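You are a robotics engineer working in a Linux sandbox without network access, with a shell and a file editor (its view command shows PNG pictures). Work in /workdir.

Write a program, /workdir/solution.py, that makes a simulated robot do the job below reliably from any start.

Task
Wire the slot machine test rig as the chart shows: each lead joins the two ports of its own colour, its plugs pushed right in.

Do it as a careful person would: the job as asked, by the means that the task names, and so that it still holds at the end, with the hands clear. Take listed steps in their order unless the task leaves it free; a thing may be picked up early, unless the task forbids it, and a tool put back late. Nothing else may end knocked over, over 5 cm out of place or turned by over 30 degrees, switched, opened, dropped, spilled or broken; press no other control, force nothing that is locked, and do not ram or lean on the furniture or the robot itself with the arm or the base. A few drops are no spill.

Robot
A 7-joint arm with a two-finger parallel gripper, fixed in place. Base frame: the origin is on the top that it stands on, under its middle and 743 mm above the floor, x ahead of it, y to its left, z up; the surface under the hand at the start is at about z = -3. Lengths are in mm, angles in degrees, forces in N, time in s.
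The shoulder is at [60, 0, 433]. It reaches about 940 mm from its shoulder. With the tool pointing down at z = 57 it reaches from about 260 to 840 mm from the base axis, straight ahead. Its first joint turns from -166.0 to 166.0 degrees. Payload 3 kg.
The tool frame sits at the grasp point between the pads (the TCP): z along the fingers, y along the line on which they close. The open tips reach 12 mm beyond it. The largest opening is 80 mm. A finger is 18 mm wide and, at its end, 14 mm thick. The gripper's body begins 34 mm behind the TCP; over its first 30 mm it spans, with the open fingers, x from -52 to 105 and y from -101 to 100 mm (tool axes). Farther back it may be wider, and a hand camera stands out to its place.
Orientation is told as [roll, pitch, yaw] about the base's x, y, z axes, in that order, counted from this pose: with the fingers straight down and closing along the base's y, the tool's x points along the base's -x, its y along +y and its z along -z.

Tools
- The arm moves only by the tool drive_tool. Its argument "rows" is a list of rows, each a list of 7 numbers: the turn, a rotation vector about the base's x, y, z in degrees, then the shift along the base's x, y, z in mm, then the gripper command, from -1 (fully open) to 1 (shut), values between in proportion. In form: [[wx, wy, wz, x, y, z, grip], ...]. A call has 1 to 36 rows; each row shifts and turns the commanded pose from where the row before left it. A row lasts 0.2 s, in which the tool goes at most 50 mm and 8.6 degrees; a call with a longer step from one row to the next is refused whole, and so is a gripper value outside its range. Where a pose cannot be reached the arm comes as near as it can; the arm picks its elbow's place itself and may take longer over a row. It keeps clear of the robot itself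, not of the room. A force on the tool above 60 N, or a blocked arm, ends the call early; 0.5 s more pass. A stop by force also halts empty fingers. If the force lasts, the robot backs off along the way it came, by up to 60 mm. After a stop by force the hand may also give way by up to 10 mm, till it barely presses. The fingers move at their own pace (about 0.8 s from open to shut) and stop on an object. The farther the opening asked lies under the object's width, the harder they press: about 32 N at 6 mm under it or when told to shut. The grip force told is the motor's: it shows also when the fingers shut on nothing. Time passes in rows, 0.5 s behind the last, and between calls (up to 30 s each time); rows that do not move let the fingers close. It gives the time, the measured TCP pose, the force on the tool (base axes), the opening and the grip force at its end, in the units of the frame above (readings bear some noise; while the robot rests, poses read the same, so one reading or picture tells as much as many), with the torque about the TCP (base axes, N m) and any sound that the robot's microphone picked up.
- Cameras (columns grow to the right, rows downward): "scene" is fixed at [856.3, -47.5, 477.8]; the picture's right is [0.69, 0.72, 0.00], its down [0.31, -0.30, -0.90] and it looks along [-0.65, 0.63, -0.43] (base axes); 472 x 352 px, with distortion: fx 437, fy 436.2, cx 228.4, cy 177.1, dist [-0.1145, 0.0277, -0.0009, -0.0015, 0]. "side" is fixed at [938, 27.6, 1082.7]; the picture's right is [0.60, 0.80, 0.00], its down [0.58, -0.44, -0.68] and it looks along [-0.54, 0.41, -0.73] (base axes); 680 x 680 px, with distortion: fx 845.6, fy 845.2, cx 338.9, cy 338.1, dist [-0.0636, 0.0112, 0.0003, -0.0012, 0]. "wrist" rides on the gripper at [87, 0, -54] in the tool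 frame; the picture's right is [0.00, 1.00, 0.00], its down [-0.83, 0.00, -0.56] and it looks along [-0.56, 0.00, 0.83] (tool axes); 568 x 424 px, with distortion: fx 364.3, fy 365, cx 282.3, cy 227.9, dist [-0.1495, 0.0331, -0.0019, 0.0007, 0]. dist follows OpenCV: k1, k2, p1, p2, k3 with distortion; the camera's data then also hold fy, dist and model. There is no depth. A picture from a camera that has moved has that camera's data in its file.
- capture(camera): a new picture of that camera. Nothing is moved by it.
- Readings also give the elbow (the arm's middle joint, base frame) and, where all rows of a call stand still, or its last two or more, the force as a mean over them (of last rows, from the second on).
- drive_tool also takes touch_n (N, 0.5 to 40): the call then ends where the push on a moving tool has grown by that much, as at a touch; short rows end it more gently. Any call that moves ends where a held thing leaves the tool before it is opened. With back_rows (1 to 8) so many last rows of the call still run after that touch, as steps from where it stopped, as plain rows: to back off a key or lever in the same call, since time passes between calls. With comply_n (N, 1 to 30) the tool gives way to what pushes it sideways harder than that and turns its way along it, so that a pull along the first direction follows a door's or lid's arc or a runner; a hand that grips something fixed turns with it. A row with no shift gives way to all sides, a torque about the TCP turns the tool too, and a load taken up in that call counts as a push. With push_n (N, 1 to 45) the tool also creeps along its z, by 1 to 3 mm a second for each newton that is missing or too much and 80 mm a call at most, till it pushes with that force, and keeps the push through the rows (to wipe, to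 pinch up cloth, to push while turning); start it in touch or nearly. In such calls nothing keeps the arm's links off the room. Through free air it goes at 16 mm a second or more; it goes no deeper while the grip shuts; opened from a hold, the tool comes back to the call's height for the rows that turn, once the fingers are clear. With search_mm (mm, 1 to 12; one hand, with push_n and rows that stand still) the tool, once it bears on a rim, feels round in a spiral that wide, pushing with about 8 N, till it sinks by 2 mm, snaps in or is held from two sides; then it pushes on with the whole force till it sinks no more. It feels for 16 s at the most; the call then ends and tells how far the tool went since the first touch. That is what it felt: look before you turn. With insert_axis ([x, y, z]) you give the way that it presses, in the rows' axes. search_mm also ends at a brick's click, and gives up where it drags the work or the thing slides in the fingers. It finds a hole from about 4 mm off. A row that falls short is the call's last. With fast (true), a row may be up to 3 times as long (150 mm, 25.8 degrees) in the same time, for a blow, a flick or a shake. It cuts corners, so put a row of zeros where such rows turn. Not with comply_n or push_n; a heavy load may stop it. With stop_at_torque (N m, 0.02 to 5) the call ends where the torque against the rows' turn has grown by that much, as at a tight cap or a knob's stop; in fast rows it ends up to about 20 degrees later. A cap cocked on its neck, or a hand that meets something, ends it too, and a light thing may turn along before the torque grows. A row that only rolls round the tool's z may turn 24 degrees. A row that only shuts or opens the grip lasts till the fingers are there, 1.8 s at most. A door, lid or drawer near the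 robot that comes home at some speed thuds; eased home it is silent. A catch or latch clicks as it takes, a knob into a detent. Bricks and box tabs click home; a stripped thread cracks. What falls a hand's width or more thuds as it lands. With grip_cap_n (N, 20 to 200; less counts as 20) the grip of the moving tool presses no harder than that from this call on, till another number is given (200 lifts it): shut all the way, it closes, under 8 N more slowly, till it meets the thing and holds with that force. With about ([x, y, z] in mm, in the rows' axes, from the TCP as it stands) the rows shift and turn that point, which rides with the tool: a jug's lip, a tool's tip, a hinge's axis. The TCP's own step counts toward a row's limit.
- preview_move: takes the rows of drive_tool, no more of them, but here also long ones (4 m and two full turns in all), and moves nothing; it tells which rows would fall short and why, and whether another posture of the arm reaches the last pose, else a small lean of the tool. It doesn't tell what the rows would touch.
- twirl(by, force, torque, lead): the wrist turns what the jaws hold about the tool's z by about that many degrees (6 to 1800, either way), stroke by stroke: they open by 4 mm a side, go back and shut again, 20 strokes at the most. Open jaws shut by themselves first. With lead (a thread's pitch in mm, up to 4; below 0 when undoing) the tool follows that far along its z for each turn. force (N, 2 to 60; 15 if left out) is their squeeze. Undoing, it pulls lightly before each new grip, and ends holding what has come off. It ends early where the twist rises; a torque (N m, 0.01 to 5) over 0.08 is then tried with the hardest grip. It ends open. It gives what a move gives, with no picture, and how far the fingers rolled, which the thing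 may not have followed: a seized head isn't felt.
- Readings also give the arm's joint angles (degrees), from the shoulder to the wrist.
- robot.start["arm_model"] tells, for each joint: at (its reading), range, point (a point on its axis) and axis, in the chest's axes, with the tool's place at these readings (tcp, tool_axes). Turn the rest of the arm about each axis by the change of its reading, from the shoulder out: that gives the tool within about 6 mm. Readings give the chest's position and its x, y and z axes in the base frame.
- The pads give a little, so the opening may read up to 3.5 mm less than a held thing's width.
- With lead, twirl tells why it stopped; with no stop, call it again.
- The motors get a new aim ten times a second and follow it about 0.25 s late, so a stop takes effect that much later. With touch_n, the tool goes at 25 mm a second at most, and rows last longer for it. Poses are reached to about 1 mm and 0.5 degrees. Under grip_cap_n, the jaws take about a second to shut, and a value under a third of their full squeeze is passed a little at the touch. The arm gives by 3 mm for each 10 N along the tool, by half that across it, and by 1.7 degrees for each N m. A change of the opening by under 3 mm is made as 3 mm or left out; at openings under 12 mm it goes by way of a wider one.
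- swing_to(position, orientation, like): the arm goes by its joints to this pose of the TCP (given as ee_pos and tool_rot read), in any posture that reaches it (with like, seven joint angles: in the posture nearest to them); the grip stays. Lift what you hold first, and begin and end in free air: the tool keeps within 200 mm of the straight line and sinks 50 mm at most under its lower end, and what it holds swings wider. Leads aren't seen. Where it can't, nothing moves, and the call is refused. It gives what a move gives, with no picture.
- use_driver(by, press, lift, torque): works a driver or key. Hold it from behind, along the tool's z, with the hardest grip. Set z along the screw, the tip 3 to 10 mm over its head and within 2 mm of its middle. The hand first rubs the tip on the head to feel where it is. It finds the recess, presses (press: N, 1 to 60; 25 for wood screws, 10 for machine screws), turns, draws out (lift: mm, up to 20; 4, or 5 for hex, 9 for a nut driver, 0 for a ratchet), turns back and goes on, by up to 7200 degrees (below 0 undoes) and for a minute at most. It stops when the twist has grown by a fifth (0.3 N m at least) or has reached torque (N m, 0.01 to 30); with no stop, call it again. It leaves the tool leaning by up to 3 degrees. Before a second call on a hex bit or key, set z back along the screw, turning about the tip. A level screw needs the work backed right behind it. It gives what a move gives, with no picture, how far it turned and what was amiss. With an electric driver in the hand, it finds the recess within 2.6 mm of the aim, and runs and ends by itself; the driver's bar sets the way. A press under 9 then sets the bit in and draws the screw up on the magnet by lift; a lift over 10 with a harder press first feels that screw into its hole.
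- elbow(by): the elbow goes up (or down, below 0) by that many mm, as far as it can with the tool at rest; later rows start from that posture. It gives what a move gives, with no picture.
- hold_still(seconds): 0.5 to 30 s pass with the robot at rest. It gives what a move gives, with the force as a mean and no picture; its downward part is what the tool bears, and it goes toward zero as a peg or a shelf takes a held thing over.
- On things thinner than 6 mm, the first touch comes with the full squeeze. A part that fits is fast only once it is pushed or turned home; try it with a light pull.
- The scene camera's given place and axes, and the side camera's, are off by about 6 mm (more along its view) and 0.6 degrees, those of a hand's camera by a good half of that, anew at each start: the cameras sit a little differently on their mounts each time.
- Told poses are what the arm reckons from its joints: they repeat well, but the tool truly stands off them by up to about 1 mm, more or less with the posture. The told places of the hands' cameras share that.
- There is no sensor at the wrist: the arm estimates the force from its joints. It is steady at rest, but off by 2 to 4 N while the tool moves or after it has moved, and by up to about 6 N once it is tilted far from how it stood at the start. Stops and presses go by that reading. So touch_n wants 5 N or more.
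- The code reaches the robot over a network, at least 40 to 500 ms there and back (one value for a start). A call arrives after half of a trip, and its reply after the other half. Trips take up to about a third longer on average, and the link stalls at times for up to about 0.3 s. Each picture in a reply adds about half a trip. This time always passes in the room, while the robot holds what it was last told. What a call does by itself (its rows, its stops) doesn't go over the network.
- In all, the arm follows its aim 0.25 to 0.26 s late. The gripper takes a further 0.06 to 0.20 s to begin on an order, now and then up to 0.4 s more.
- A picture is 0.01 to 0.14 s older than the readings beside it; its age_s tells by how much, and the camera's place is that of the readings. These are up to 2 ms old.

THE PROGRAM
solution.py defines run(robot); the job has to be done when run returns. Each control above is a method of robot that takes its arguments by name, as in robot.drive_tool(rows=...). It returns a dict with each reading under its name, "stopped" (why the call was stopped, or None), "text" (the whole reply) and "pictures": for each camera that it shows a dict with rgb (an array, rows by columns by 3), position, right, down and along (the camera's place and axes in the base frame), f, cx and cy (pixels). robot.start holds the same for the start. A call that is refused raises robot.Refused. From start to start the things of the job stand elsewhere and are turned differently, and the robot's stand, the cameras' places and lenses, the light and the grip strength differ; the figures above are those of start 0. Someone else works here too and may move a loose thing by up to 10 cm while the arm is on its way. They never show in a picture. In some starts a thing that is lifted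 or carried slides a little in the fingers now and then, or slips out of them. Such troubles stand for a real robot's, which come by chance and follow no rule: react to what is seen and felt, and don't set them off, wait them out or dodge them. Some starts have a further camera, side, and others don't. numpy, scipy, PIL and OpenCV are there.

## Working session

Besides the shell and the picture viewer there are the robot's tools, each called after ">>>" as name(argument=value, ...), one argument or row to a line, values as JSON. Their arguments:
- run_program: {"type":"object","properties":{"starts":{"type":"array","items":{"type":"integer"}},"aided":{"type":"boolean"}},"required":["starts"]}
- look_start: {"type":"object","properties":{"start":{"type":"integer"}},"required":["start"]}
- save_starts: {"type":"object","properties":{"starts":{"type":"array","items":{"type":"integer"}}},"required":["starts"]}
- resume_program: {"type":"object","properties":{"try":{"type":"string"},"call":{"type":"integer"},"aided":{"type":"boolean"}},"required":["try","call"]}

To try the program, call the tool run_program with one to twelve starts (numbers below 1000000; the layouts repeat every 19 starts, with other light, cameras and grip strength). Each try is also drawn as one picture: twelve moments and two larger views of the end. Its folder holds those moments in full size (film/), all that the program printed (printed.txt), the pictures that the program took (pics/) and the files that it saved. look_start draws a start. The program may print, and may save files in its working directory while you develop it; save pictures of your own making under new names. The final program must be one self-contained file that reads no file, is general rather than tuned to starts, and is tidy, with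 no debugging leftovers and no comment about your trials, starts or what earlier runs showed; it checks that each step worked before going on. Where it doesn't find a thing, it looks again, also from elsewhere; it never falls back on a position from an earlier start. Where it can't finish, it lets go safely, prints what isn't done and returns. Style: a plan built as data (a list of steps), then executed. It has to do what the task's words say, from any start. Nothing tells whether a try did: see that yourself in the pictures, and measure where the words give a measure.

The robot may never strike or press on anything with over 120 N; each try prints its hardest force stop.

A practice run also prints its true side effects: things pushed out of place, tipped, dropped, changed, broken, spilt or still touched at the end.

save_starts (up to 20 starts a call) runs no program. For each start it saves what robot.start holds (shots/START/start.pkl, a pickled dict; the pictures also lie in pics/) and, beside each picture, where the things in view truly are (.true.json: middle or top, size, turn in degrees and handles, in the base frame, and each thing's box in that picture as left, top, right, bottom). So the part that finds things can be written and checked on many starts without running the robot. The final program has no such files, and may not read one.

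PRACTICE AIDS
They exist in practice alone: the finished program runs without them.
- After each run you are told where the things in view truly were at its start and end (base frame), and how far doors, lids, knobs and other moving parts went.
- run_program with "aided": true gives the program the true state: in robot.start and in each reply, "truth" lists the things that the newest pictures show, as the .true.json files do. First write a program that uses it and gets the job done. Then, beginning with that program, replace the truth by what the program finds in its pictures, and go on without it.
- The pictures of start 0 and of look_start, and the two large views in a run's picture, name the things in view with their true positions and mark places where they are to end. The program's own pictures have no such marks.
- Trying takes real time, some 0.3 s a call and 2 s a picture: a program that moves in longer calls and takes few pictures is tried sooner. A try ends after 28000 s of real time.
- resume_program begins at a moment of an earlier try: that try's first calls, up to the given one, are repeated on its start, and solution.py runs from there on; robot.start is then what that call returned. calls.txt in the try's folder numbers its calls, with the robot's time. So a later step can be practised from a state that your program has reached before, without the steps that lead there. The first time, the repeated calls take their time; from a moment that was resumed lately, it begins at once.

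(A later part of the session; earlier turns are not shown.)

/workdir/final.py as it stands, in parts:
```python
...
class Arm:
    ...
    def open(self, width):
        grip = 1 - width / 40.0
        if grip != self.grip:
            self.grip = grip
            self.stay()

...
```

>>> run_program(
  starts=[570003,570006,570007,570008,570010,570011,570014,570015,570016,570001,570013,570018],
)

```text
start 570003: the program ran to its end; ended at 494 s after 424 calls; force stops 0; side effects: none; picture: runs/064_start570003/film.png
truly, at the start (base frame, mm): red lead middle [225.0, -477.0, -1.0]; red plug middle [336.0, -380.0, 4.0], turned 18.0 degrees; red plug middle [76.0, -369.0, 4.0], turned 18.0 degrees; yellow lead middle [233.0, -439.0, 0.0]; yellow plug middle [292.0, -369.0, 4.0], turned 1.0 degrees; yellow plug middle [157.0, -375.0, 4.0], turned 19.0 degrees; green lead middle [514.0, -475.0, 0.0]; green plug middle [448.0, -410.0, 4.0], turned 8.0 degrees; green plug middle [583.0, -404.0, 4.0], turned -12.0 degrees; blue lead middle [508.0, -507.0, 0.0]; blue plug middle [386.0, -377.0, 4.0], turned -13.0 degrees; blue plug middle [651.0, -447.0, 4.0], turned 7.0 degrees; wiring chart middle [588.0, -37.0, 130.0], turned -2.0 degrees
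truly, at the end (base frame, mm): red lead middle [191.0, -370.0, 8.0]; red plug middle [368.0, -321.0, 27.0], turned -12.0 degrees; red plug middle [54.0, -255.0, 27.0], turned -12.0 degrees; yellow lead middle [243.0, -361.0, 21.0]; yellow plug middle [321.0, -310.0, 27.0], turned -12.0 degrees; yellow plug middle [192.0, -283.0, 27.0], turned -12.0 degrees; green lead middle [514.0, -417.0, 21.0]; green plug middle [462.0, -339.0, 27.0], turned -12.0 degrees; green plug middle [593.0, -367.0, 27.0], turned -12.0 degrees; blue lead middle [557.0, -449.0, 8.0]; blue plug middle [415.0, -332.0, 26.0], turned -12.0 degrees; blue plug middle [729.0, -398.0, 27.0], turned -13.0 degrees; wiring chart middle [588.0, -37.0, 130.0], turned -2.0 degrees
All eight plugs are in.

start 570006: the program ran to its end; ended at 500 s after 378 calls; force stops 0; side effects: none; picture: runs/064_start570006/film.png
truly, at the start (base frame, mm): red lead middle [517.0, 481.0, -7.0]; red plug middle [334.0, 444.0, -2.0], turned 130.0 degrees; red plug middle [588.0, 355.0, -2.0], turned 129.0 degrees; yellow lead middle [498.0, 422.0, -6.0]; yellow plug middle [414.0, 415.0, -2.0], turned 145.0 degrees; yellow plug middle [494.0, 327.0, -2.0], turned 139.0 degrees; green lead middle [142.0, 398.0, -6.0]; green plug middle [233.0, 365.0, -2.0], turned -142.0 degrees; green plug middle [67.0, 314.0, -2.0], turned 143.0 degrees; blue lead middle [95.0, 461.0, -7.0]; blue plug middle [242.0, 416.0, -2.0], turned 145.0 degrees; blue plug middle [-53.0, 349.0, -2.0], turned -167.0 degrees
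truly, at the end (base frame, mm): red lead middle [468.0, 391.0, 1.0]; red plug middle [326.0, 290.0, 19.0], turned -173.0 degrees; red plug middle [645.0, 329.0, 21.0], turned -173.0 degrees; yellow lead middle [433.0, 367.0, 12.0]; yellow plug middle [374.0, 294.0, 21.0], turned -173.0 degrees; yellow plug middle [506.0, 310.0, 20.0], turned -173.0 degrees; green lead middle [161.0, 334.0, 12.0]; green plug middle [231.0, 277.0, 20.0], turned -173.0 degrees; green plug middle [99.0, 261.0, 21.0], turned -173.0 degrees; blue lead middle [101.0, 352.0, 0.0]; blue plug middle [279.0, 284.0, 20.0], turned -173.0 degrees; blue plug middle [-40.0, 246.0, 19.0], turned -173.0 degrees; wiring chart middle [433.0, -32.0, 123.0], turned -167.0 degrees
truly, parts that move: white pizza box inner wall turns from 90 (shut) to 0 (open) degrees: 0 at the start, 0 to 0 on the way, 0 at the end
All eight plugs are in.

start 570007: the program ran to its end; ended at 427 s after 359 calls; force stops 0; side effects: none; picture: runs/064_start570007/film.png
truly, at the start (base frame, mm): red lead middle [281.0, -388.0, 0.0]; red plug middle [387.0, -281.0, 5.0], turned 29.0 degrees; red plug middle [78.0, -335.0, 5.0], turned 49.0 degrees; yellow lead middle [247.0, -368.0, 0.0]; yellow plug middle [311.0, -291.0, 5.0], turned -13.0 degrees; yellow plug middle [198.0, -308.0, 5.0], turned -9.0 degrees; green lead middle [616.0, -255.0, 0.0]; green plug middle [539.0, -243.0, 5.0], turned 31.0 degrees; green plug middle [593.0, -177.0, 5.0], turned 64.0 degrees; blue lead middle [611.0, -305.0, 0.0]; blue plug middle [485.0, -219.0, 5.0], turned -6.0 degrees; blue plug middle [746.0, -181.0, 5.0], turned -24.0 degrees
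truly, at the end (base frame, mm): red lead middle [241.0, -303.0, 9.0]; red plug middle [391.0, -199.0, 27.0], turned 7.0 degrees; red plug middle [73.0, -237.0, 28.0], turned 7.0 degrees; yellow lead middle [286.0, -276.0, 21.0]; yellow plug middle [344.0, -203.0, 28.0], turned 7.0 degrees; yellow plug middle [212.0, -219.0, 28.0], turned 7.0 degrees; green lead middle [560.0, -243.0, 22.0]; green plug middle [487.0, -186.0, 27.0], turned 7.0 degrees; green plug middle [619.0, -170.0, 28.0], turned 7.0 degrees; blue lead middle [613.0, -257.0, 9.0]; blue plug middle [440.0, -194.0, 27.0], turned 7.0 degrees; blue plug middle [758.0, -156.0, 28.0], turned 7.0 degrees; wiring chart middle [460.0, 128.0, 130.0], turned 13.0 degrees
All eight plugs are in.

start 570008: the program ran to its end; ended at 551 s after 405 calls; force stops 0; side effects: none; picture: runs/064_start570008/film.png
truly, at the start (base frame, mm): red lead middle [201.0, -455.0, -3.0]; red plug middle [356.0, -399.0, 3.0], turned -4.0 degrees; red plug middle [60.0, -325.0, 3.0], turned 26.0 degrees; yellow lead middle [254.0, -468.0, -1.0]; yellow plug middle [313.0, -390.0, 3.0], turned -15.0 degrees; yellow plug middle [195.0, -405.0, 3.0], turned 10.0 degrees; green lead middle [497.0, -414.0, -1.0]; green plug middle [478.0, -321.0, 3.0], turned -24.0 degrees; green plug middle [587.0, -388.0, 3.0], turned -38.0 degrees; blue lead middle [509.0, -505.0, -3.0]; blue plug middle [380.0, -365.0, 3.0], turned 2.0 degrees; blue plug middle [661.0, -454.0, 3.0], turned -7.0 degrees; wiring chart middle [470.0, -49.0, 129.0], turned -6.0 degrees
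truly, at the end (base frame, mm): red lead middle [206.0, -349.0, 7.0]; red plug middle [383.0, -294.0, 26.0], turned -8.0 degrees; red plug middle [65.0, -248.0, 26.0], turned -8.0 degrees; yellow lead middle [261.0, -341.0, 18.0]; yellow plug middle [336.0, -285.0, 26.0], turned -8.0 degrees; yellow plug middle [204.0, -266.0, 25.0], turned -8.0 degrees; green lead middle [536.0, -381.0, 21.0]; green plug middle [479.0, -306.0, 26.0], turned -7.0 degrees; green plug middle [610.0, -325.0, 26.0], turned -8.0 degrees; blue lead middle [579.0, -408.0, 7.0]; blue plug middle [430.0, -301.0, 26.0], turned -8.0 degrees; blue plug middle [747.0, -347.0, 26.0], turned -9.0 degrees; wiring chart middle [470.0, -49.0, 129.0], turned -6.0 degrees
All eight plugs are in.

start 570010: the program ran to its end; ended at 543 s after 431 calls; force stops 0; side effects: none; picture: runs/064_start570010/film.png
truly, at the start (base frame, mm): red lead middle [294.0, -396.0, -5.0]; red plug middle [424.0, -296.0, 2.0], turned 15.0 degrees; red plug middle [117.0, -317.0, 2.0], turned 22.0 degrees; yellow lead middle [302.0, -297.0, -2.0]; yellow plug middle [388.0, -268.0, 2.0], turned -27.0 degrees; yellow plug middle [291.0, -213.0, 2.0], turned -43.0 degrees; green lead middle [693.0, -270.0, -2.0]; green plug middle [625.0, -206.0, 2.0], turned 18.0 degrees; green plug middle [729.0, -196.0, 2.0], turned 15.0 degrees; blue lead middle [664.0, -278.0, -2.0]; blue plug middle [527.0, -196.0, 2.0], turned -13.0 degrees; blue plug middle [819.0, -168.0, 2.0], turned -11.0 degrees; wiring chart middle [519.0, 129.0, 128.0], turned 8.0 degrees
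truly, at the end (base frame, mm): red lead middle [324.0, -271.0, 7.0]; red plug middle [468.0, -159.0, 25.0], turned 10.0 degrees; red plug middle [152.0, -216.0, 25.0], turned 10.0 degrees; yellow lead middle [367.0, -242.0, 19.0]; yellow plug middle [420.0, -166.0, 25.0], turned 9.0 degrees; yellow plug middle [289.0, -189.0, 25.0], turned 10.0 degrees; green lead middle [638.0, -193.0, 19.0]; green plug middle [562.0, -140.0, 25.0], turned 10.0 degrees; green plug middle [693.0, -117.0, 25.0], turned 10.0 degrees; blue lead middle [692.0, -207.0, 8.0]; blue plug middle [515.0, -151.0, 25.0], turned 10.0 degrees; blue plug middle [831.0, -94.0, 25.0], turned 10.0 degrees; wiring chart middle [519.0, 129.0, 128.0], turned 8.0 degrees
truly, parts that move: white pizza box inner wall turns from 90 (shut) to 0 (open) degrees: 0 at the start, 0 to 0 on the way, 0 at the end
All eight plugs are in.

start 570011: the program ran to its end; ended at 555 s after 527 calls; force stops 0; side effects: none; picture: runs/064_start570011/film.png
truly, at the start (base frame, mm): red lead middle [321.0, -408.0, -5.0]; red plug middle [447.0, -276.0, 0.0], turned 12.0 degrees; red plug middle [141.0, -361.0, 0.0], turned 25.0 degrees; yellow lead middle [313.0, -375.0, -4.0]; yellow plug middle [374.0, -333.0, 0.0], turned -12.0 degrees; yellow plug middle [268.0, -286.0, 0.0], turned 28.0 degrees; green lead middle [612.0, -324.0, -4.0]; green plug middle [575.0, -239.0, 0.0], turned -15.0 degrees; green plug middle [697.0, -281.0, 0.0], turned -28.0 degrees; blue lead middle [692.0, -378.0, -6.0]; blue plug middle [509.0, -335.0, 0.0], turned 47.0 degrees; blue plug middle [773.0, -244.0, 0.0], turned 32.0 degrees; wiring chart middle [514.0, 110.0, 125.0], turned 9.0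 degrees
truly, at the end (base frame, mm): red lead middle [280.0, -306.0, 5.0]; red plug middle [435.0, -210.0, 23.0], turned 4.0 degrees; red plug middle [115.0, -232.0, 23.0], turned 4.0 degrees; yellow lead middle [326.0, -282.0, 14.0]; yellow plug middle [387.0, -212.0, 23.0], turned 3.0 degrees; yellow plug middle [255.0, -221.0, 23.0], turned 4.0 degrees; green lead middle [603.0, -263.0, 16.0]; green plug middle [531.0, -202.0, 22.0], turned 4.0 degrees; green plug middle [664.0, -193.0, 23.0], turned 4.0 degrees; blue lead middle [647.0, -280.0, 4.0]; blue plug middle [483.0, -207.0, 23.0], turned 4.0 degrees; blue plug middle [803.0, -185.0, 23.0], turned 4.0 degrees; wiring chart middle [514.0, 110.0, 125.0], turned 9.0 degrees
truly, parts that move: white pizza box inner wall turns from 90 (shut) to 0 (open) degrees: 0 at the start, 0 to 0 on the way, 0 at the end
All eight plugs are in.

start 570014: the program ran to its end; ended at 535 s after 377 calls; force stops 0; side effects: none; picture: runs/064_start570014/film.png
truly, at the start (base frame, mm): red lead middle [461.0, 210.0, -6.0]; red plug middle [389.0, 376.0, 3.0], turned 79.0 degrees; red plug middle [348.0, 63.0, 3.0], turned 92.0 degrees; yellow lead middle [380.0, 270.0, -2.0]; yellow plug middle [323.0, 301.0, 3.0], turned 131.0 degrees; yellow plug middle [317.0, 239.0, 3.0], turned 53.0 degrees; green lead middle [431.0, 630.0, -2.0]; green plug middle [406.0, 533.0, 3.0], turned 140.0 degrees; green plug middle [346.0, 644.0, 3.0], turned 120.0 degrees; blue lead middle [440.0, 526.0, -1.0]; blue plug middle [317.0, 414.0, 3.0], turned 38.0 degrees; blue plug middle [396.0, 722.0, 3.0], turned 35.0 degrees; salami baguette middle [288.0, -178.0, 18.0], turned 90.0 degrees
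truly, at the end (base frame, mm): red lead middle [344.0, 228.0, 7.0]; red plug middle [272.0, 396.0, 25.0], turned 85.0 degrees; red plug middle [245.0, 76.0, 26.0], turned 86.0 degrees; yellow lead middle [326.0, 276.0, 18.0]; yellow plug middle [266.0, 348.0, 25.0], turned 86.0 degrees; yellow plug middle [255.0, 216.0, 26.0], turned 85.0 degrees; green lead middle [349.0, 553.0, 16.0]; green plug middle [278.0, 492.0, 25.0], turned 85.0 degrees; green plug middle [289.0, 624.0, 25.0], turned 85.0 degrees; blue lead middle [377.0, 614.0, 10.0]; blue plug middle [276.0, 444.0, 25.0], turned 85.0 degrees; blue plug middle [303.0, 764.0, 25.0], turned 85.0 degrees; wiring chart middle [16.0, 554.0, 128.0], turned 85.0 degrees
truly, parts that move: white pizza box inner wall turns from 90 (shut) to 0 (open) degrees: 0 at the start, 0 to 0 on the way, 0 at the end
All eight plugs are in.

start 570015: the program ran to its end; ended at 813 s after 832 calls; force stops 0; side effects: none; picture: runs/064_start570015/film.png
truly, at the start (base frame, mm): red lead middle [264.0, -433.0, -4.0]; red plug middle [379.0, -358.0, 0.0], turned 44.0 degrees; red plug middle [59.0, -362.0, 0.0], turned 46.0 degrees; yellow lead middle [203.0, -375.0, -4.0]; yellow plug middle [249.0, -304.0, 0.0], turned 2.0 degrees; yellow plug middle [169.0, -304.0, 0.0], turned -16.0 degrees; green lead middle [578.0, -402.0, -4.0]; green plug middle [504.0, -319.0, 0.0], turned 30.0 degrees; green plug middle [665.0, -361.0, 0.0], turned -30.0 degrees; blue lead middle [617.0, -400.0, -3.0]; blue plug middle [451.0, -295.0, 0.0], turned 10.0 degrees; blue plug middle [791.0, -335.0, 0.0], turned -10.0 degrees
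truly, at the end (base frame, mm): red lead middle [241.0, -338.0, 5.0]; red plug middle [407.0, -257.0, 23.0], turned -1.0 degrees; red plug middle [86.0, -247.0, 23.0], turned -1.0 degrees; yellow lead middle [290.0, -319.0, 19.0]; yellow plug middle [358.0, -254.0, 23.0], turned -3.0 degrees; yellow plug middle [227.0, -250.0, 24.0], turned -1.0 degrees; green lead middle [568.0, -327.0, 18.0]; green plug middle [503.0, -259.0, 23.0], turned -1.0 degrees; green plug middle [636.0, -263.0, 24.0], turned -1.0 degrees; blue lead middle [613.0, -351.0, 5.0]; blue plug middle [456.0, -259.0, 23.0], turned 0.0 degrees; blue plug middle [776.0, -269.0, 23.0], turned -2.0 degrees; wiring chart middle [527.0, 81.0, 126.0], turned 6.0 degrees
truly, parts that move: white pizza box inner wall turns from 90 (shut) to 0 (open) degrees: 0 at the start, 0 to 0 on the way, 0 at the end
All eight plugs are in.

start 570016: the program ran to its end; ended at 612 s after 506 calls; force stops 0; side effects: none; picture: runs/064_start570016/film.png
truly, at the start (base frame, mm): red lead middle [212.0, -481.0, -17.0]; red plug middle [403.0, -432.0, 1.0], turned -32.0 degrees; red plug middle [86.0, -368.0, 1.0], turned -21.0 degrees; yellow lead middle [253.0, -406.0, -3.0]; yellow plug middle [340.0, -398.0, 1.0], turned -47.0 degrees; yellow plug middle [274.0, -324.0, 1.0], turned -53.0 degrees; green lead middle [564.0, -422.0, -3.0]; green plug middle [511.0, -346.0, 1.0], turned -4.0 degrees; green plug middle [639.0, -364.0, 1.0], turned -17.0 degrees; blue lead middle [560.0, -380.0, 0.0]; blue plug middle [402.0, -292.0, 1.0], turned 5.0 degrees; blue plug middle [712.0, -317.0, 1.0], turned 15.0 degrees; salami baguette middle [-149.0, -307.0, 17.0], turned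 3.0 degrees
truly, at the end (base frame, mm): red lead middle [262.0, -344.0, 5.0]; red plug middle [424.0, -263.0, 24.0], turned -2.0 degrees; red plug middle [103.0, -252.0, 24.0], turned -2.0 degrees; yellow lead middle [307.0, -323.0, 19.0]; yellow plug middle [376.0, -260.0, 24.0], turned -2.0 degrees; yellow plug middle [243.0, -255.0, 25.0], turned -2.0 degrees; green lead middle [584.0, -333.0, 16.0]; green plug middle [520.0, -265.0, 24.0], turned -2.0 degrees; green plug middle [653.0, -270.0, 24.0], turned -2.0 degrees; blue lead middle [623.0, -338.0, 16.0]; blue plug middle [472.0, -265.0, 24.0], turned -2.0 degrees; blue plug middle [792.0, -277.0, 24.0], turned -3.0 degrees; wiring chart middle [468.0, 50.0, 127.0], turned -13.0 degrees
truly, parts that move: white pizza box inner wall turns from 90 (shut) to 0 (open) degrees: 0 at the start, 0 to 0 on the way, 0 at the end
All eight plugs are in.

start 570001: the program ran to its end; ended at 846 s after 602 calls; force stops 0; side effects: none; picture: runs/064_start570001/film.png
truly, at the start (base frame, mm): red lead middle [331.0, -330.0, -3.0]; red plug middle [516.0, -218.0, 2.0], turned -36.0 degrees; red plug middle [199.0, -281.0, 2.0], turned -28.0 degrees; yellow lead middle [279.0, -278.0, -2.0]; yellow plug middle [359.0, -218.0, 2.0], turned -37.0 degrees; yellow plug middle [245.0, -205.0, 2.0], turned -15.0 degrees; green lead middle [722.0, -235.0, 4.0]; green plug middle [669.0, -168.0, 2.0], turned 4.0 degrees; green plug middle [759.0, -171.0, 5.0], turned -1.0 degrees; blue lead middle [730.0, -205.0, -2.0]; blue plug middle [550.0, -135.0, 2.0], turned 36.0 degrees; blue plug middle [864.0, -81.0, 2.0], turned -4.0 degrees; wiring chart middle [367.0, 202.0, 128.0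], turned 13.0 degrees
truly, at the end (base frame, mm): red lead middle [355.0, -238.0, 6.0]; red plug middle [492.0, -123.0, 25.0], turned 11.0 degrees; red plug middle [177.0, -184.0, 25.0], turned 11.0 degrees; yellow lead middle [393.0, -208.0, 18.0]; yellow plug middle [445.0, -131.0, 25.0], turned 11.0 degrees; yellow plug middle [315.0, -156.0, 25.0], turned 11.0 degrees; green lead middle [670.0, -146.0, 14.0]; green plug middle [587.0, -103.0, 25.0], turned 11.0 degrees; green plug middle [716.0, -78.0, 25.0], turned 9.0 degrees; blue lead middle [718.0, -154.0, 8.0]; blue plug middle [540.0, -115.0, 25.0], turned 12.0 degrees; blue plug middle [855.0, -54.0, 25.0], turned 11.0 degrees; wiring chart middle [367.0, 202.0, 128.0], turned 13.0 degrees
truly, parts that move: white pizza box inner wall turns from 90 (shut) to 0 (open) degrees: 0 at the start, 0 to 0 on the way, 0 at the end
All eight plugs are in.

start 570013: the program ran to its end; ended at 547 s after 470 calls; force stops 0; side effects: none; picture: runs/064_start570013/film.png
truly, at the start (base frame, mm): red lead middle [449.0, 293.0, -3.0]; red plug middle [308.0, 392.0, 3.0], turned 103.0 degrees; red plug middle [386.0, 137.0, 3.0], turned 121.0 degrees; yellow lead middle [391.0, 298.0, -1.0]; yellow plug middle [317.0, 337.0, 3.0], turned 99.0 degrees; yellow plug middle [326.0, 271.0, 3.0], turned 69.0 degrees; green lead middle [418.0, 544.0, -1.0]; green plug middle [344.0, 528.0, 3.0], turned 44.0 degrees; green plug middle [378.0, 631.0, 3.0], turned 61.0 degrees; blue lead middle [473.0, 514.0, -3.0]; blue plug middle [304.0, 452.0, 3.0], turned 48.0 degrees; blue plug middle [481.0, 687.0, 3.0], turned 49.0 degrees; wiring chart middle [-33.0, 463.0, 128.0],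 turned 90.0 degrees
truly, at the end (base frame, mm): red lead middle [339.0, 238.0, 6.0]; red plug middle [284.0, 414.0, 25.0], turned 81.0 degrees; red plug middle [232.0, 97.0, 25.0], turned 81.0 degrees; yellow lead middle [328.0, 290.0, 20.0]; yellow plug middle [274.0, 367.0, 26.0], turned 81.0 degrees; yellow plug middle [253.0, 236.0, 26.0], turned 81.0 degrees; green lead middle [374.0, 565.0, 20.0]; green plug middle [298.0, 509.0, 26.0], turned 81.0 degrees; green plug middle [319.0, 640.0, 26.0], turned 80.0 degrees; blue lead middle [405.0, 612.0, 7.0]; blue plug middle [292.0, 461.0, 26.0], turned 81.0 degrees; blue plug middle [344.0, 778.0, 25.0], turned 80.0 degrees; wiring chart middle [-33.0, 463.0, 128.0], turned 90.0 degrees
truly, parts that move: white pizza box inner wall turns from 90 (shut) to 0 (open) degrees: 0 at the start, 0 to 0 on the way, 0 at the end
All eight plugs are in.

start 570018: the program ran to its end; ended at 667 s after 572 calls; force stops 0; side effects: none; picture: runs/064_start570018/film.png
truly, at the start (base frame, mm): red lead middle [261.0, -410.0, -4.0]; red plug middle [384.0, -346.0, 1.0], turned 23.0 degrees; red plug middle [96.0, -288.0, 1.0], turned 36.0 degrees; yellow lead middle [342.0, -442.0, 0.0]; yellow plug middle [376.0, -380.0, 2.0], turned 20.0 degrees; yellow plug middle [286.0, -366.0, 1.0], turned 7.0 degrees; green lead middle [622.0, -415.0, -3.0]; green plug middle [523.0, -386.0, 1.0], turned 39.0 degrees; green plug middle [703.0, -332.0, 1.0], turned -31.0 degrees; blue lead middle [548.0, -464.0, -4.0]; blue plug middle [503.0, -326.0, 1.0], turned -51.0 degrees; blue plug middle [728.0, -444.0, 1.0], turned -54.0 degrees; wiring chart middle [602.0, -5.0, 126.0], turned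 6.0 degrees
truly, at the end (base frame, mm): red lead middle [257.0, -348.0, 5.0]; red plug middle [429.0, -278.0, 24.0], turned -5.0 degrees; red plug middle [109.0, -252.0, 23.0], turned -5.0 degrees; yellow lead middle [309.0, -333.0, 18.0]; yellow plug middle [381.0, -273.0, 24.0], turned -5.0 degrees; yellow plug middle [249.0, -262.0, 24.0], turned -5.0 degrees; green lead middle [585.0, -356.0, 19.0]; green plug middle [525.0, -285.0, 24.0], turned -4.0 degrees; green plug middle [657.0, -296.0, 24.0], turned -6.0 degrees; blue lead middle [635.0, -381.0, 5.0]; blue plug middle [477.0, -283.0, 23.0], turned -4.0 degrees; blue plug middle [797.0, -309.0, 24.0], turned -5.0 degrees; wiring chart middle [602.0, -5.0, 126.0], turned 6.0 degrees
truly, parts that move: white pizza box inner wall turns from 90 (shut) to 0 (open) degrees: 0 at the start, 0 to 0 on the way, 0 at the end
All eight plugs are in.
```

```bash
cd /workdir && cat dev/seats.py; ls runs/064_start570006 runs/064_start570006/film; python3 dev/seats.py 064
```

```text
import sys,glob,pickle,os,re
sys.path.insert(0,'/workdir')
from final import *
from multiprocessing import Pool
def one(run):
    s=open(run+'/say.txt').read()
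    log,state=pickle.load(open(run+'/log.pkl','rb'))
    rig=Rig(state[6:9],state[9]); rig.state=state
    last={}
    for l in s.split('\n'):
        m=re.match(r'connect \[(\w+) (\w+)\]',l)
        if m: port=m.groups()
        m=re.match(r'  inspect #(\d+) [\d.]+ p',l)
        if m: last[port]=int(m[1])
    out=[]
    for port in PORTS:
        if port not in last: out.append('-'); continue
        seat=rig.seat(port); front=17
        guesses = [seat] + [seat.nudged(np.r_[-6, 0, 0, 0, 0, yaw], front) for yaw in (0, 14, -14)]
        sc,pose=best_fit([View(log[last[port]][2]['pictures']['wrist'],rig.mount)],port[0],guesses,PLUGGED)
        d=seat.inverse@pose
        out.append('%4.1f/%4.1f'%(d.pos[0],d.heading))
    return run[14:]+'  '+'  '.join(out)
print(list(PORTS))
with Pool(4) as p: print('\n'.join(p.map(one,sorted(glob.glob('/workdir/runs/'+sys.argv[1]+'*')))))
runs/064_start570006:
calls.txt
film
film.png
pics
printed.txt
solution.py

runs/064_start570006/film:
00_0s.png
01_26s.png
02_49s.png
03_73s.png
04_95s.png
05_123s.png
06_168s.png
07_211s.png
08_269s.png
09_337s.png
10_416s.png
11_500s.png
[('yellow', 'hub'), ('red', 'hub'), ('blue', 'hub'), ('green', 'hub'), ('red', 'unit'), ('yellow', 'unit'), ('green', 'unit'), ('blue', 'unit')]multiprocessing.pool.RemoteTraceback: 
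"""
Traceback (most recent call last):
  File "/workdir/dev/seats.py", line 6, in one
    s=open(run+'/say.txt').read()
      ~~~~^^^^^^^^^^^^^^^^
FileNotFoundError: [Errno 2] No such file or directory: '/workdir/runs/064_start570001/say.txt'
"""

The above exception was the direct cause of the following exception:

Traceback (most recent call last):
  File "/workdir/dev/seats.py", line 25, in <module>
    with Pool(4) as p: print('\n'.join(p.map(one,sorted(glob.glob('/workdir/runs/'+sys.argv[1]+'*')))))
                                       ~~~~~^^^^^^^^^^^^^^^^^^^^^^^^^^^^^^^^^^^^^^^^^^^^^^^^^^^^^^^^^
FileNotFoundError: [Errno 2] No such file or directory: '/workdir/runs/064_start570001/say.txt'
```

View /workdir/runs/064_start570006/film.png

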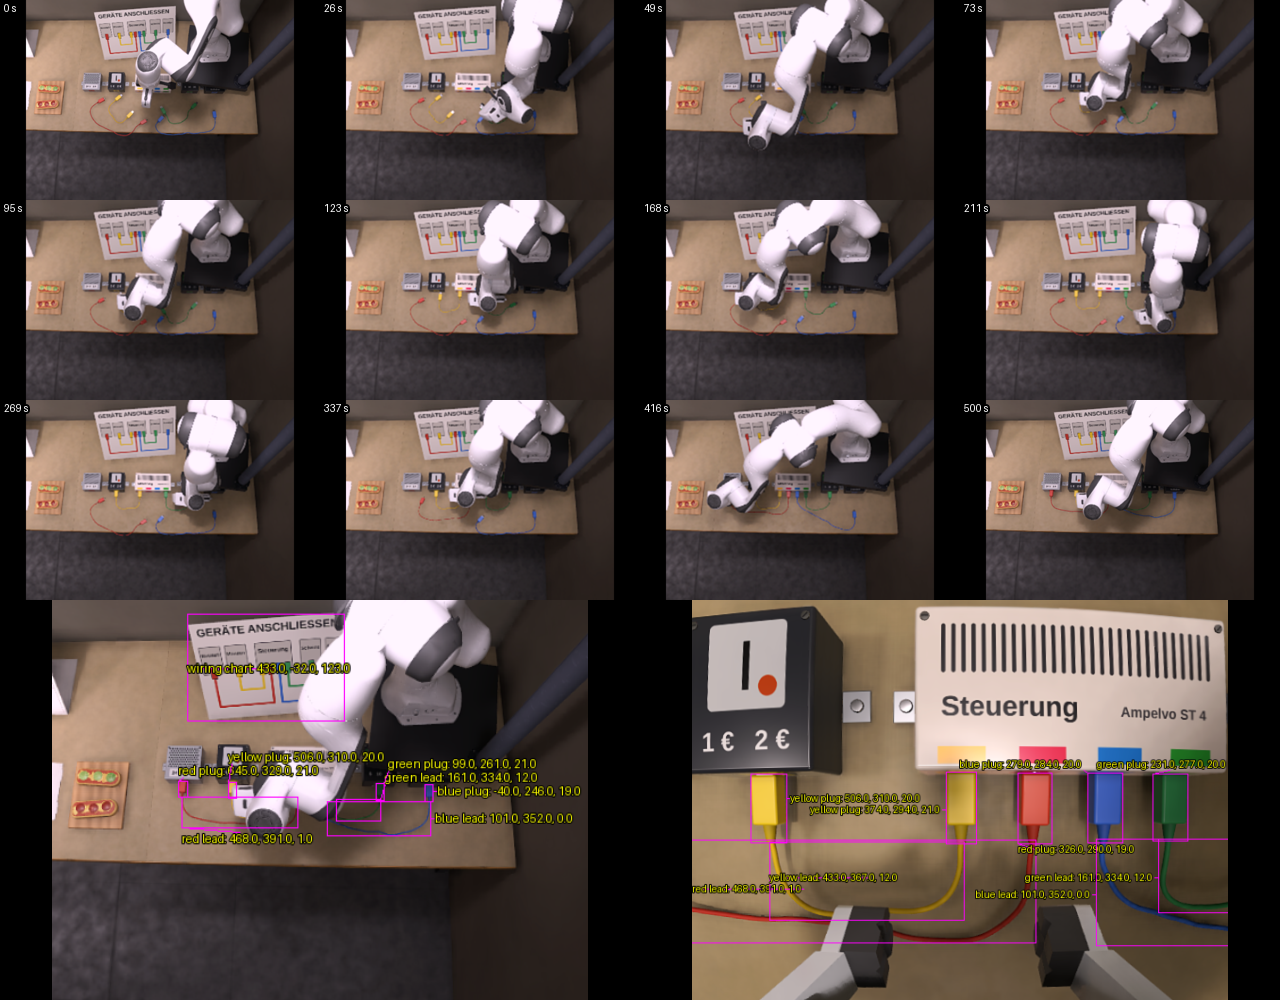

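```bash
cd /workdir && cat > /tmp/ends.py <<'E'
import numpy as np
# order: red hub, red unit, yellow hub, yellow unit, green hub, green unit, blue hub, blue unit
E={
570003:[(368,-321),(54,-255),(321,-310),(192,-283),(462,-339),(593,-367),(415,-332),(729,-398)],
570006:[(326,290),(645,329),(374,294),(506,310),(231,277),(99,261),(279,284),(-40,246)],
570007:[(391,-199),(73,-237),(344,-203),(212,-219),(487,-186),(619,-170),(440,-194),(758,-156)],
570008:[(383,-294),(65,-248),(336,-285),(204,-266),(479,-306),(610,-325),(430,-301),(747,-347)],
570010:[(468,-159),(152,-216),(420,-166),(289,-189),(562,-140),(693,-117),(515,-151),(831,-94)],
570011:[(435,-210),(115,-232),(387,-212),(255,-221),(531,-202),(664,-193),(483,-207),(803,-185)],
570014:[(272,396),(245,76),(266,348),(255,216),(278,492),(289,624),(276,444),(303,764)],
570015:[(407,-257),(86,-247),(358,-254),(227,-250),(503,-259),(636,-263),(456,-259),(776,-269)],
570016:[(424,-263),(103,-252),(376,-260),(243,-255),(520,-265),(653,-270),(472,-265),(792,-277)],
570001:[(492,-123),(177,-184),(445,-131),(315,-156),(587,-103),(716,-78),(540,-115),(855,-54)],
570013:[(284,414),(232,97),(274,367),(253,236),(298,509),(319,640),(292,461),(344,778)],
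570018:[(429,-278),(109,-252),(381,-273),(249,-262),(525,-285),(657,-296),(477,-283),(797,-309)]}
nose=np.array([9,9,12,12,12,12,8,8])
for s,p in E.items():
    p=np.array(p,float); u=p[7]-p[1]; u/=np.linalg.norm(u); n=np.array([-u[1],u[0]])
    U=(p-p.mean(0))@u; N=(p-p.mean(0))@n-nose/2
    r=N-np.polyval(np.polyfit(U,N,1),U)
    print(s,np.round(r,1),'max',round(abs(r).max(),1))
E
python3 /tmp/ends.py; head -c 700 runs/064_start570015/calls.txt; echo; for d in runs/064_*; do echo $d $(cut -d' ' -f2- $d/calls.txt | grep -ciE 'left|slip|thud|drop|fell'); done
```

```text
570003 [ 0.3  0.1 -0.2 -0.3  0.5  0.1 -0.3 -0.2] max 0.5
570006 [-0.1 -0.4  0.2  0.2 -0.2 -0.2  0.6 -0.1] max 0.6
570007 [ 0.1 -0.   0.1 -0.1  0.1  0.3 -0.3 -0.2] max 0.3
570008 [-0.3 -0.3  0.4  0.3  0.1  0.   0.  -0.1] max 0.4
570010 [-0.2 -0.3 -0.1  0.5  0.4 -0.2 -0.1  0. ] max 0.5
570011 [ 0.   0.1 -0.2 -0.1 -0.1 -0.2  0.2  0.2] max 0.2
570014 [-0.4 -0.1  0.1  0.1  0.1  0.1  0.1 -0.2] max 0.4
570015 [ 0.1  0.   0.1 -0.  -0.4 -0.2  0.2  0.2] max 0.4
570016 [ 0.1 -0.3 -0.1  0.2  0.1 -0.2  0.4 -0.2] max 0.4
570001 [ 0.2  0.1 -0.2 -0.1  0.4  0.5 -0.5 -0.3] max 0.5
570013 [-0.3 -0.2  0.5  0.1 -0.2  0.2 -0.1 -0.1] max 0.5
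570018 [ 0.4 -0.  -0.1  0.  -0.2 -0.3 -0.1  0.3] max 0.4
1 3.9 s preview_move
2 6.4 s drive_tool
3 6.5 s capture
4 7.0 s preview_move
5 8.0 s drive_tool
6 8.0 s capture
7 11.1 s drive_tool
8 11.1 s preview_move
9 12.3 s drive_tool
10 12.3 s capture
11 13.0 s preview_move
12 14.2 s drive_tool
13 14.3 s capture
14 14.5 s preview_move
15 16.4 s drive_tool
16 16.5 s capture
17 16.7 s preview_move
18 19.5 s drive_tool
19 19.6 s capture
20 19.9 s preview_move
21 23.3 s drive_tool
22 23.3 s capture
23 23.6 s preview_move
24 25.9 s drive_tool
25 26.0 s capture
26 26.3 s preview_move
27 27.6 s drive_tool
28 27.7 s capture
29 27.8 s preview_move
30 28.8 s drive_tool
31 28.8 s capture
32 28.9 s preview_move
33 30.1 s drive_tool
34 30.1 s capture
35 30.2 s pr
runs/064_start570001 0
runs/064_start570003 0
runs/064_start570006 0
runs/064_start570007 0
runs/064_start570008 0
runs/064_start570010 0
runs/064_start570011 0
runs/064_start570013 0
runs/064_start570014 0
runs/064_start570015 0
runs/064_start570016 0
runs/064_start570018 0
```

View /workdir/runs/064_start570015/film.png

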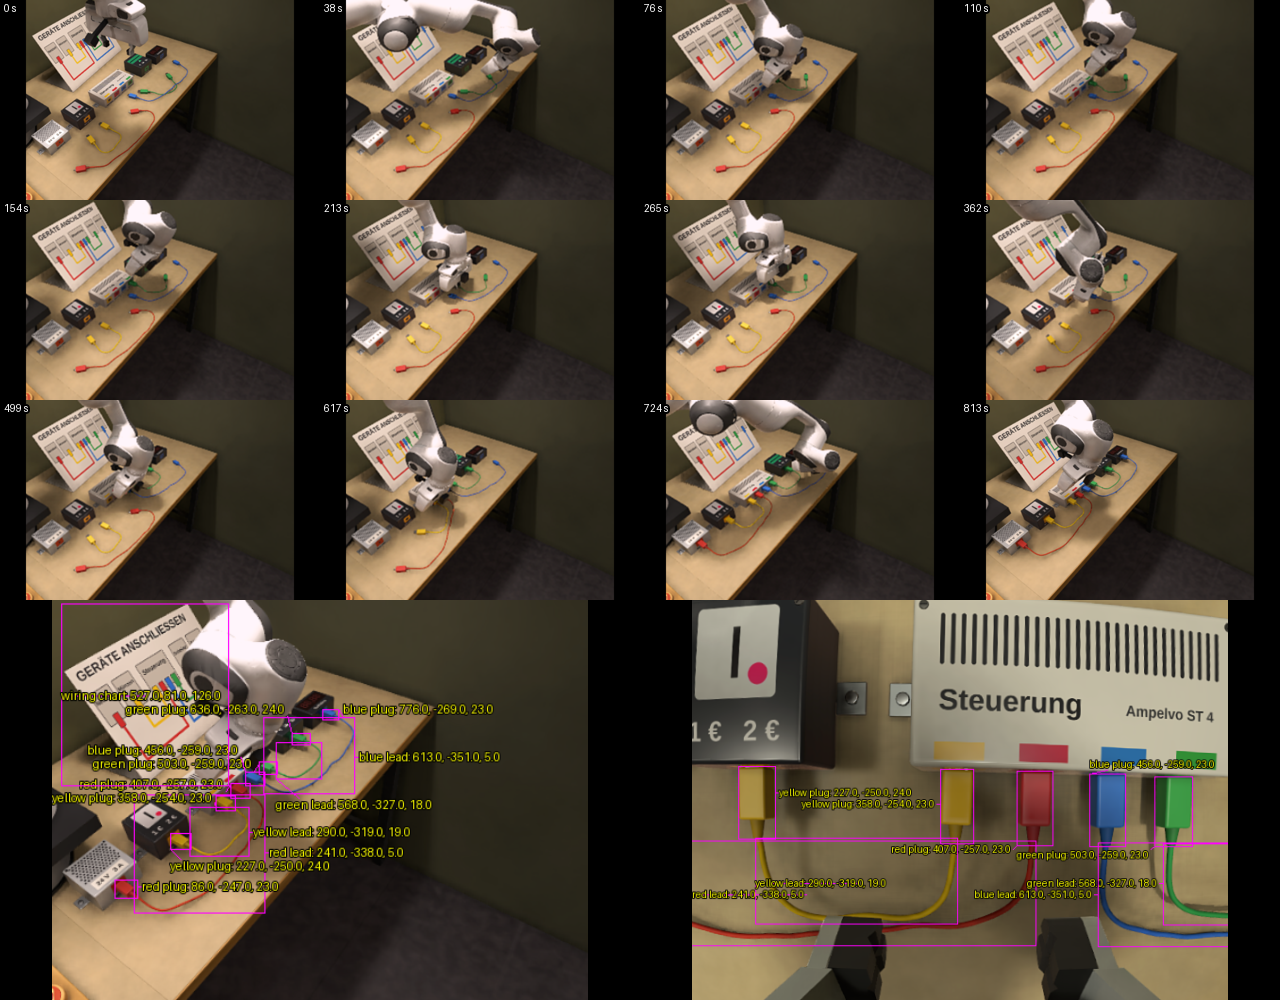

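```bash
cd /workdir && cat dev/mm.py; for s in 570015 570001 570018 570016 570011; do ls runs/064_start$s/pics | grep -c 'wrist.png'; done; python3 dev/mm.py 064_start570015 45 560 1; cp /tmp/a.png /tmp/a15.png; python3 -c "
from PIL import Image; print(Image.open('/tmp/a15.png').size)"
```

```text
import sys,cv2,numpy as np,glob,os
run,a,b=sys.argv[1],int(sys.argv[2]),int(sys.argv[3])
fs=sorted([f for f in glob.glob(f'runs/{run}/pics/*_wrist.png') if a<=int(os.path.basename(f).split('_')[0])<=b],key=lambda f:int(os.path.basename(f).split('_')[0]))
st=int(sys.argv[4]) if len(sys.argv)>4 else 1
fs=fs[::st]
c=3 if len(fs)<=9 else 4 if len(fs)<=20 else 5
w=1600//c; h=w*424//568
ims=[]
for f in fs:
    im=cv2.resize(cv2.imread(f),(w,h),interpolation=cv2.INTER_AREA); cv2.putText(im,os.path.basename(f).split('_')[0],(4,20),0,0.7,(255,255,255),2); ims.append(im)
while len(ims)%c: ims.append(ims[0]*0)
cv2.imwrite('/tmp/a.png',np.vstack([np.hstack(ims[i:i+c]) for i in range(0,len(ims),c)])); print(len(fs))
102
108
95
75
95
38
(1600, 1904)
```

View /tmp/a15.png

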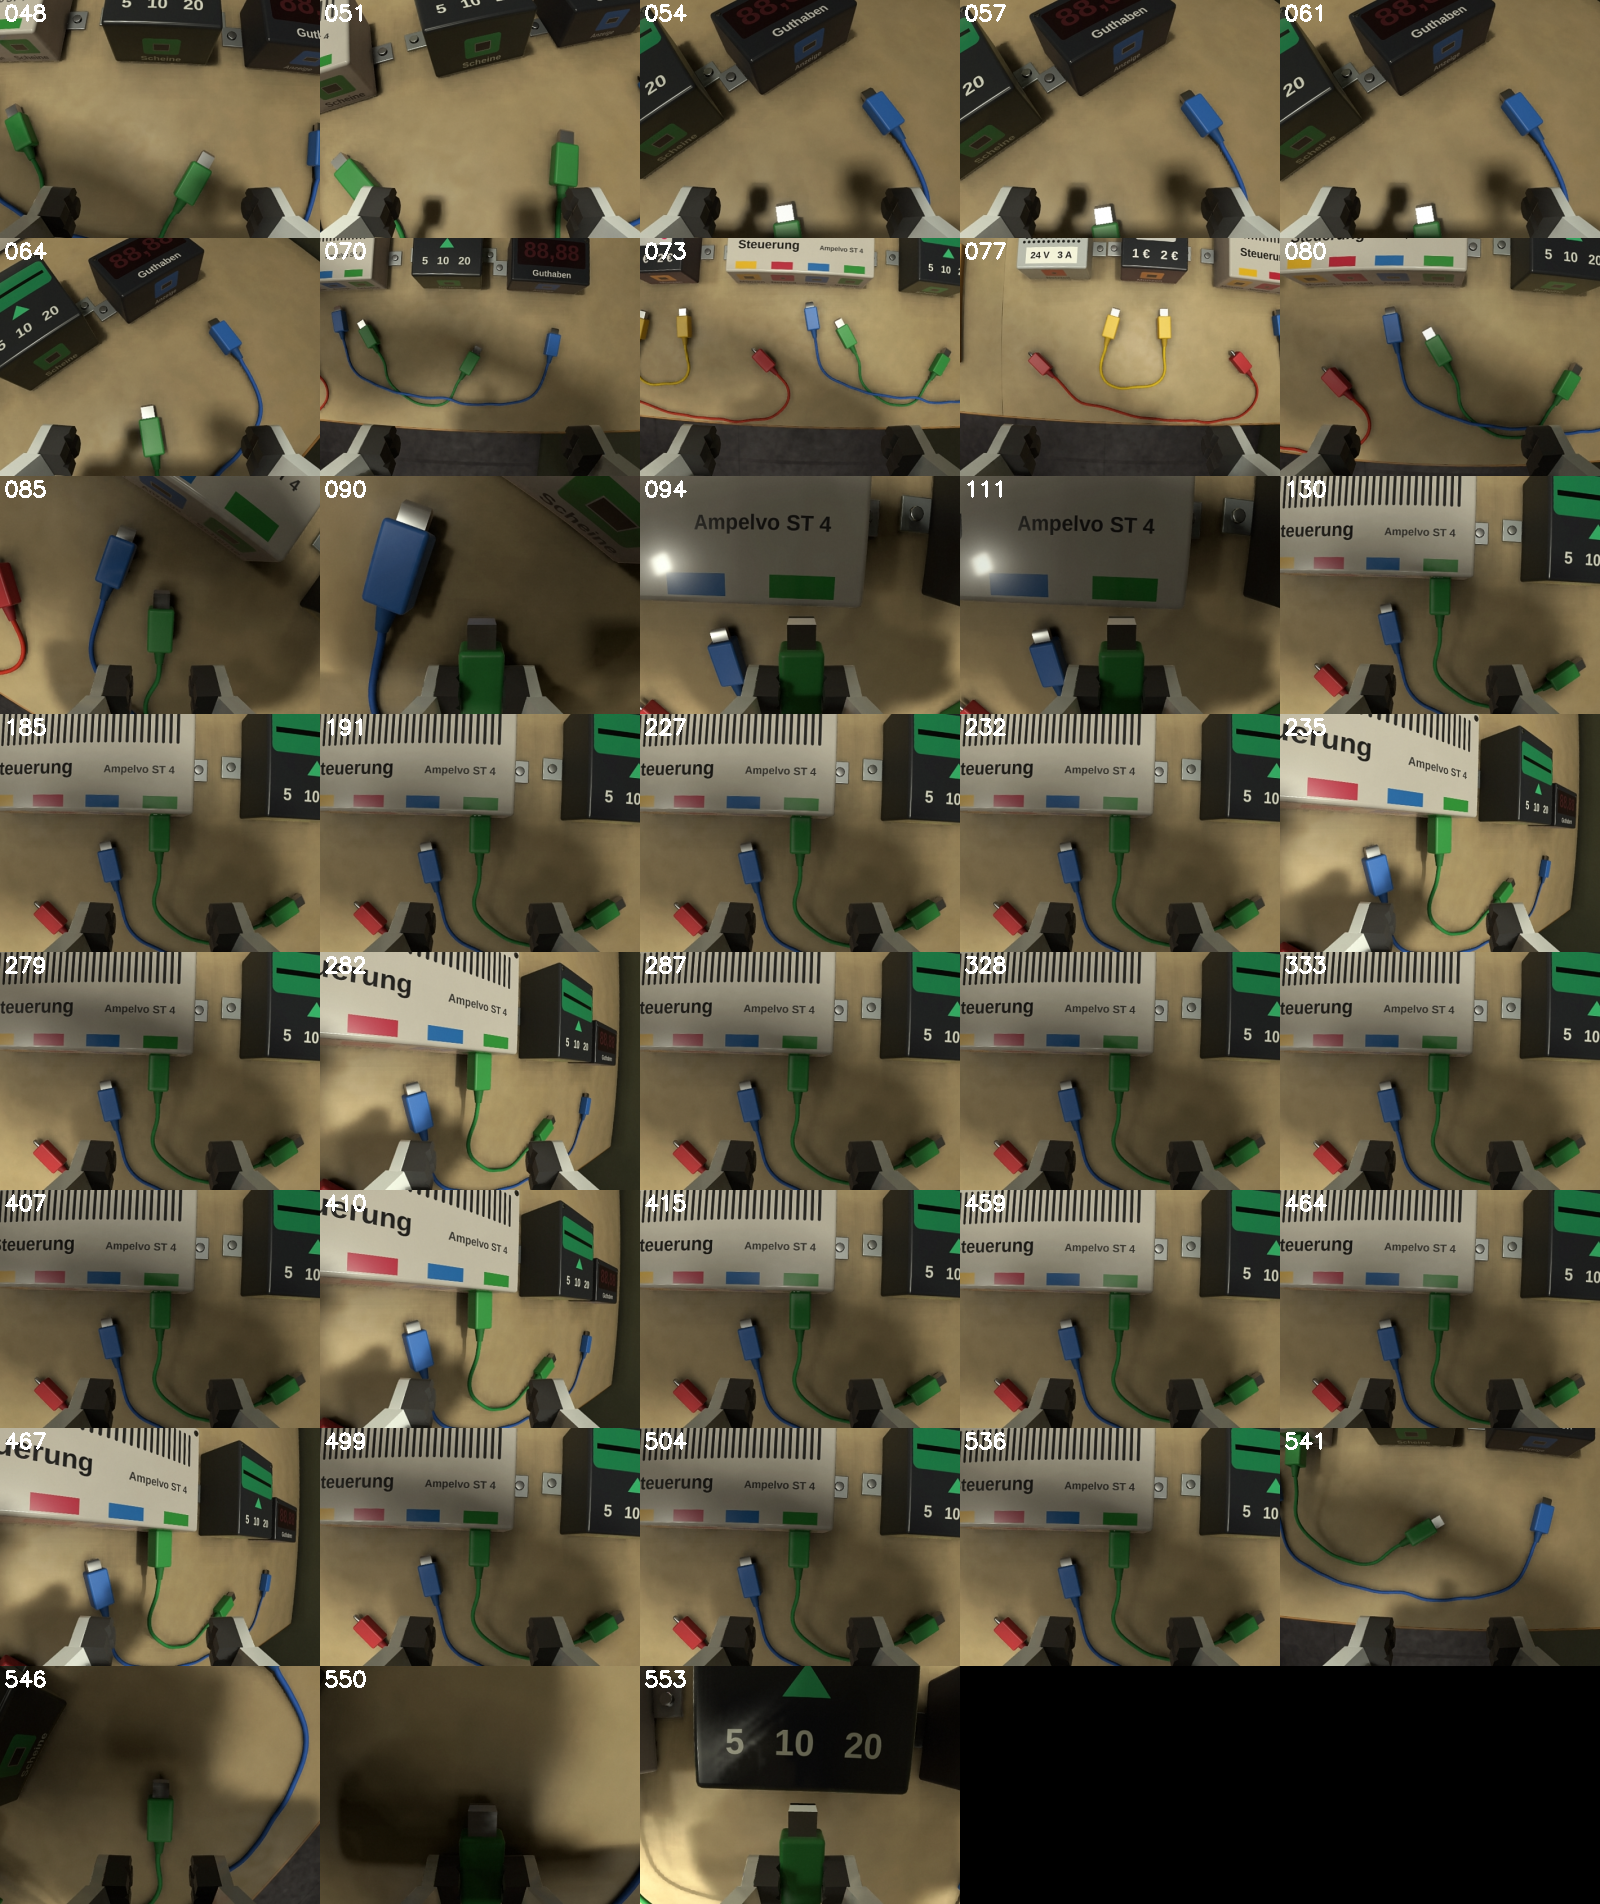

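```bash
cd /workdir && ls runs/064_start570015/pics | head -40; cat runs/064_start570015/pics/010_wrist.json; ls; ls dev; python3 dev/mm.py 064_start570015 0 66 1
```

```text
000_scene.json
000_scene.png
000_side.json
000_side.png
000_wrist.json
000_wrist.png
004_wrist.json
004_wrist.png
007_wrist.json
007_wrist.png
012_wrist.json
012_wrist.png
015_wrist.json
015_wrist.png
018_wrist.json
018_wrist.png
022_wrist.json
022_wrist.png
025_wrist.json
025_wrist.png
029_wrist.json
029_wrist.png
032_wrist.json
032_wrist.png
035_wrist.json
035_wrist.png
038_wrist.json
038_wrist.png
042_wrist.json
042_wrist.png
048_wrist.json
048_wrist.png
051_wrist.json
051_wrist.png
054_wrist.json
054_wrist.png
057_wrist.json
057_wrist.png
061_wrist.json
061_wrist.png
__pycache__
build.sh
dev
final.py
pics
runs
shots
solution.py
src
src_c4
src_c5
src_c6
src_c7
src_c8
start0
base.py
brief.py
cam.py
core.py
data.py
drift.py
e1.py
e2.py
e3.py
e4.py
e5.py
e6.py
ed.py
elb.py
held.py
holds.py
hp.py
insp.py
jts.py
m.py
mkres.py
mm.py
mont.py
odd.py
only.py
pitch.py
pitch2.py
pitch3.py
plan.py
rec.py
seats.py
see.py
show.sh
slides.py
sumx.py
surv.py
sweep.py
torq.py
trace.py
v.py
vv.py
wrist.py
x1.py
x2.py
x3.py
x4.py
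x5.py
x6.py
x7.py
x8.py
x9.py
x_head.py
xh.py
zoom.py
19cat: runs/064_start570015/pics/010_wrist.json: No such file or directory
```

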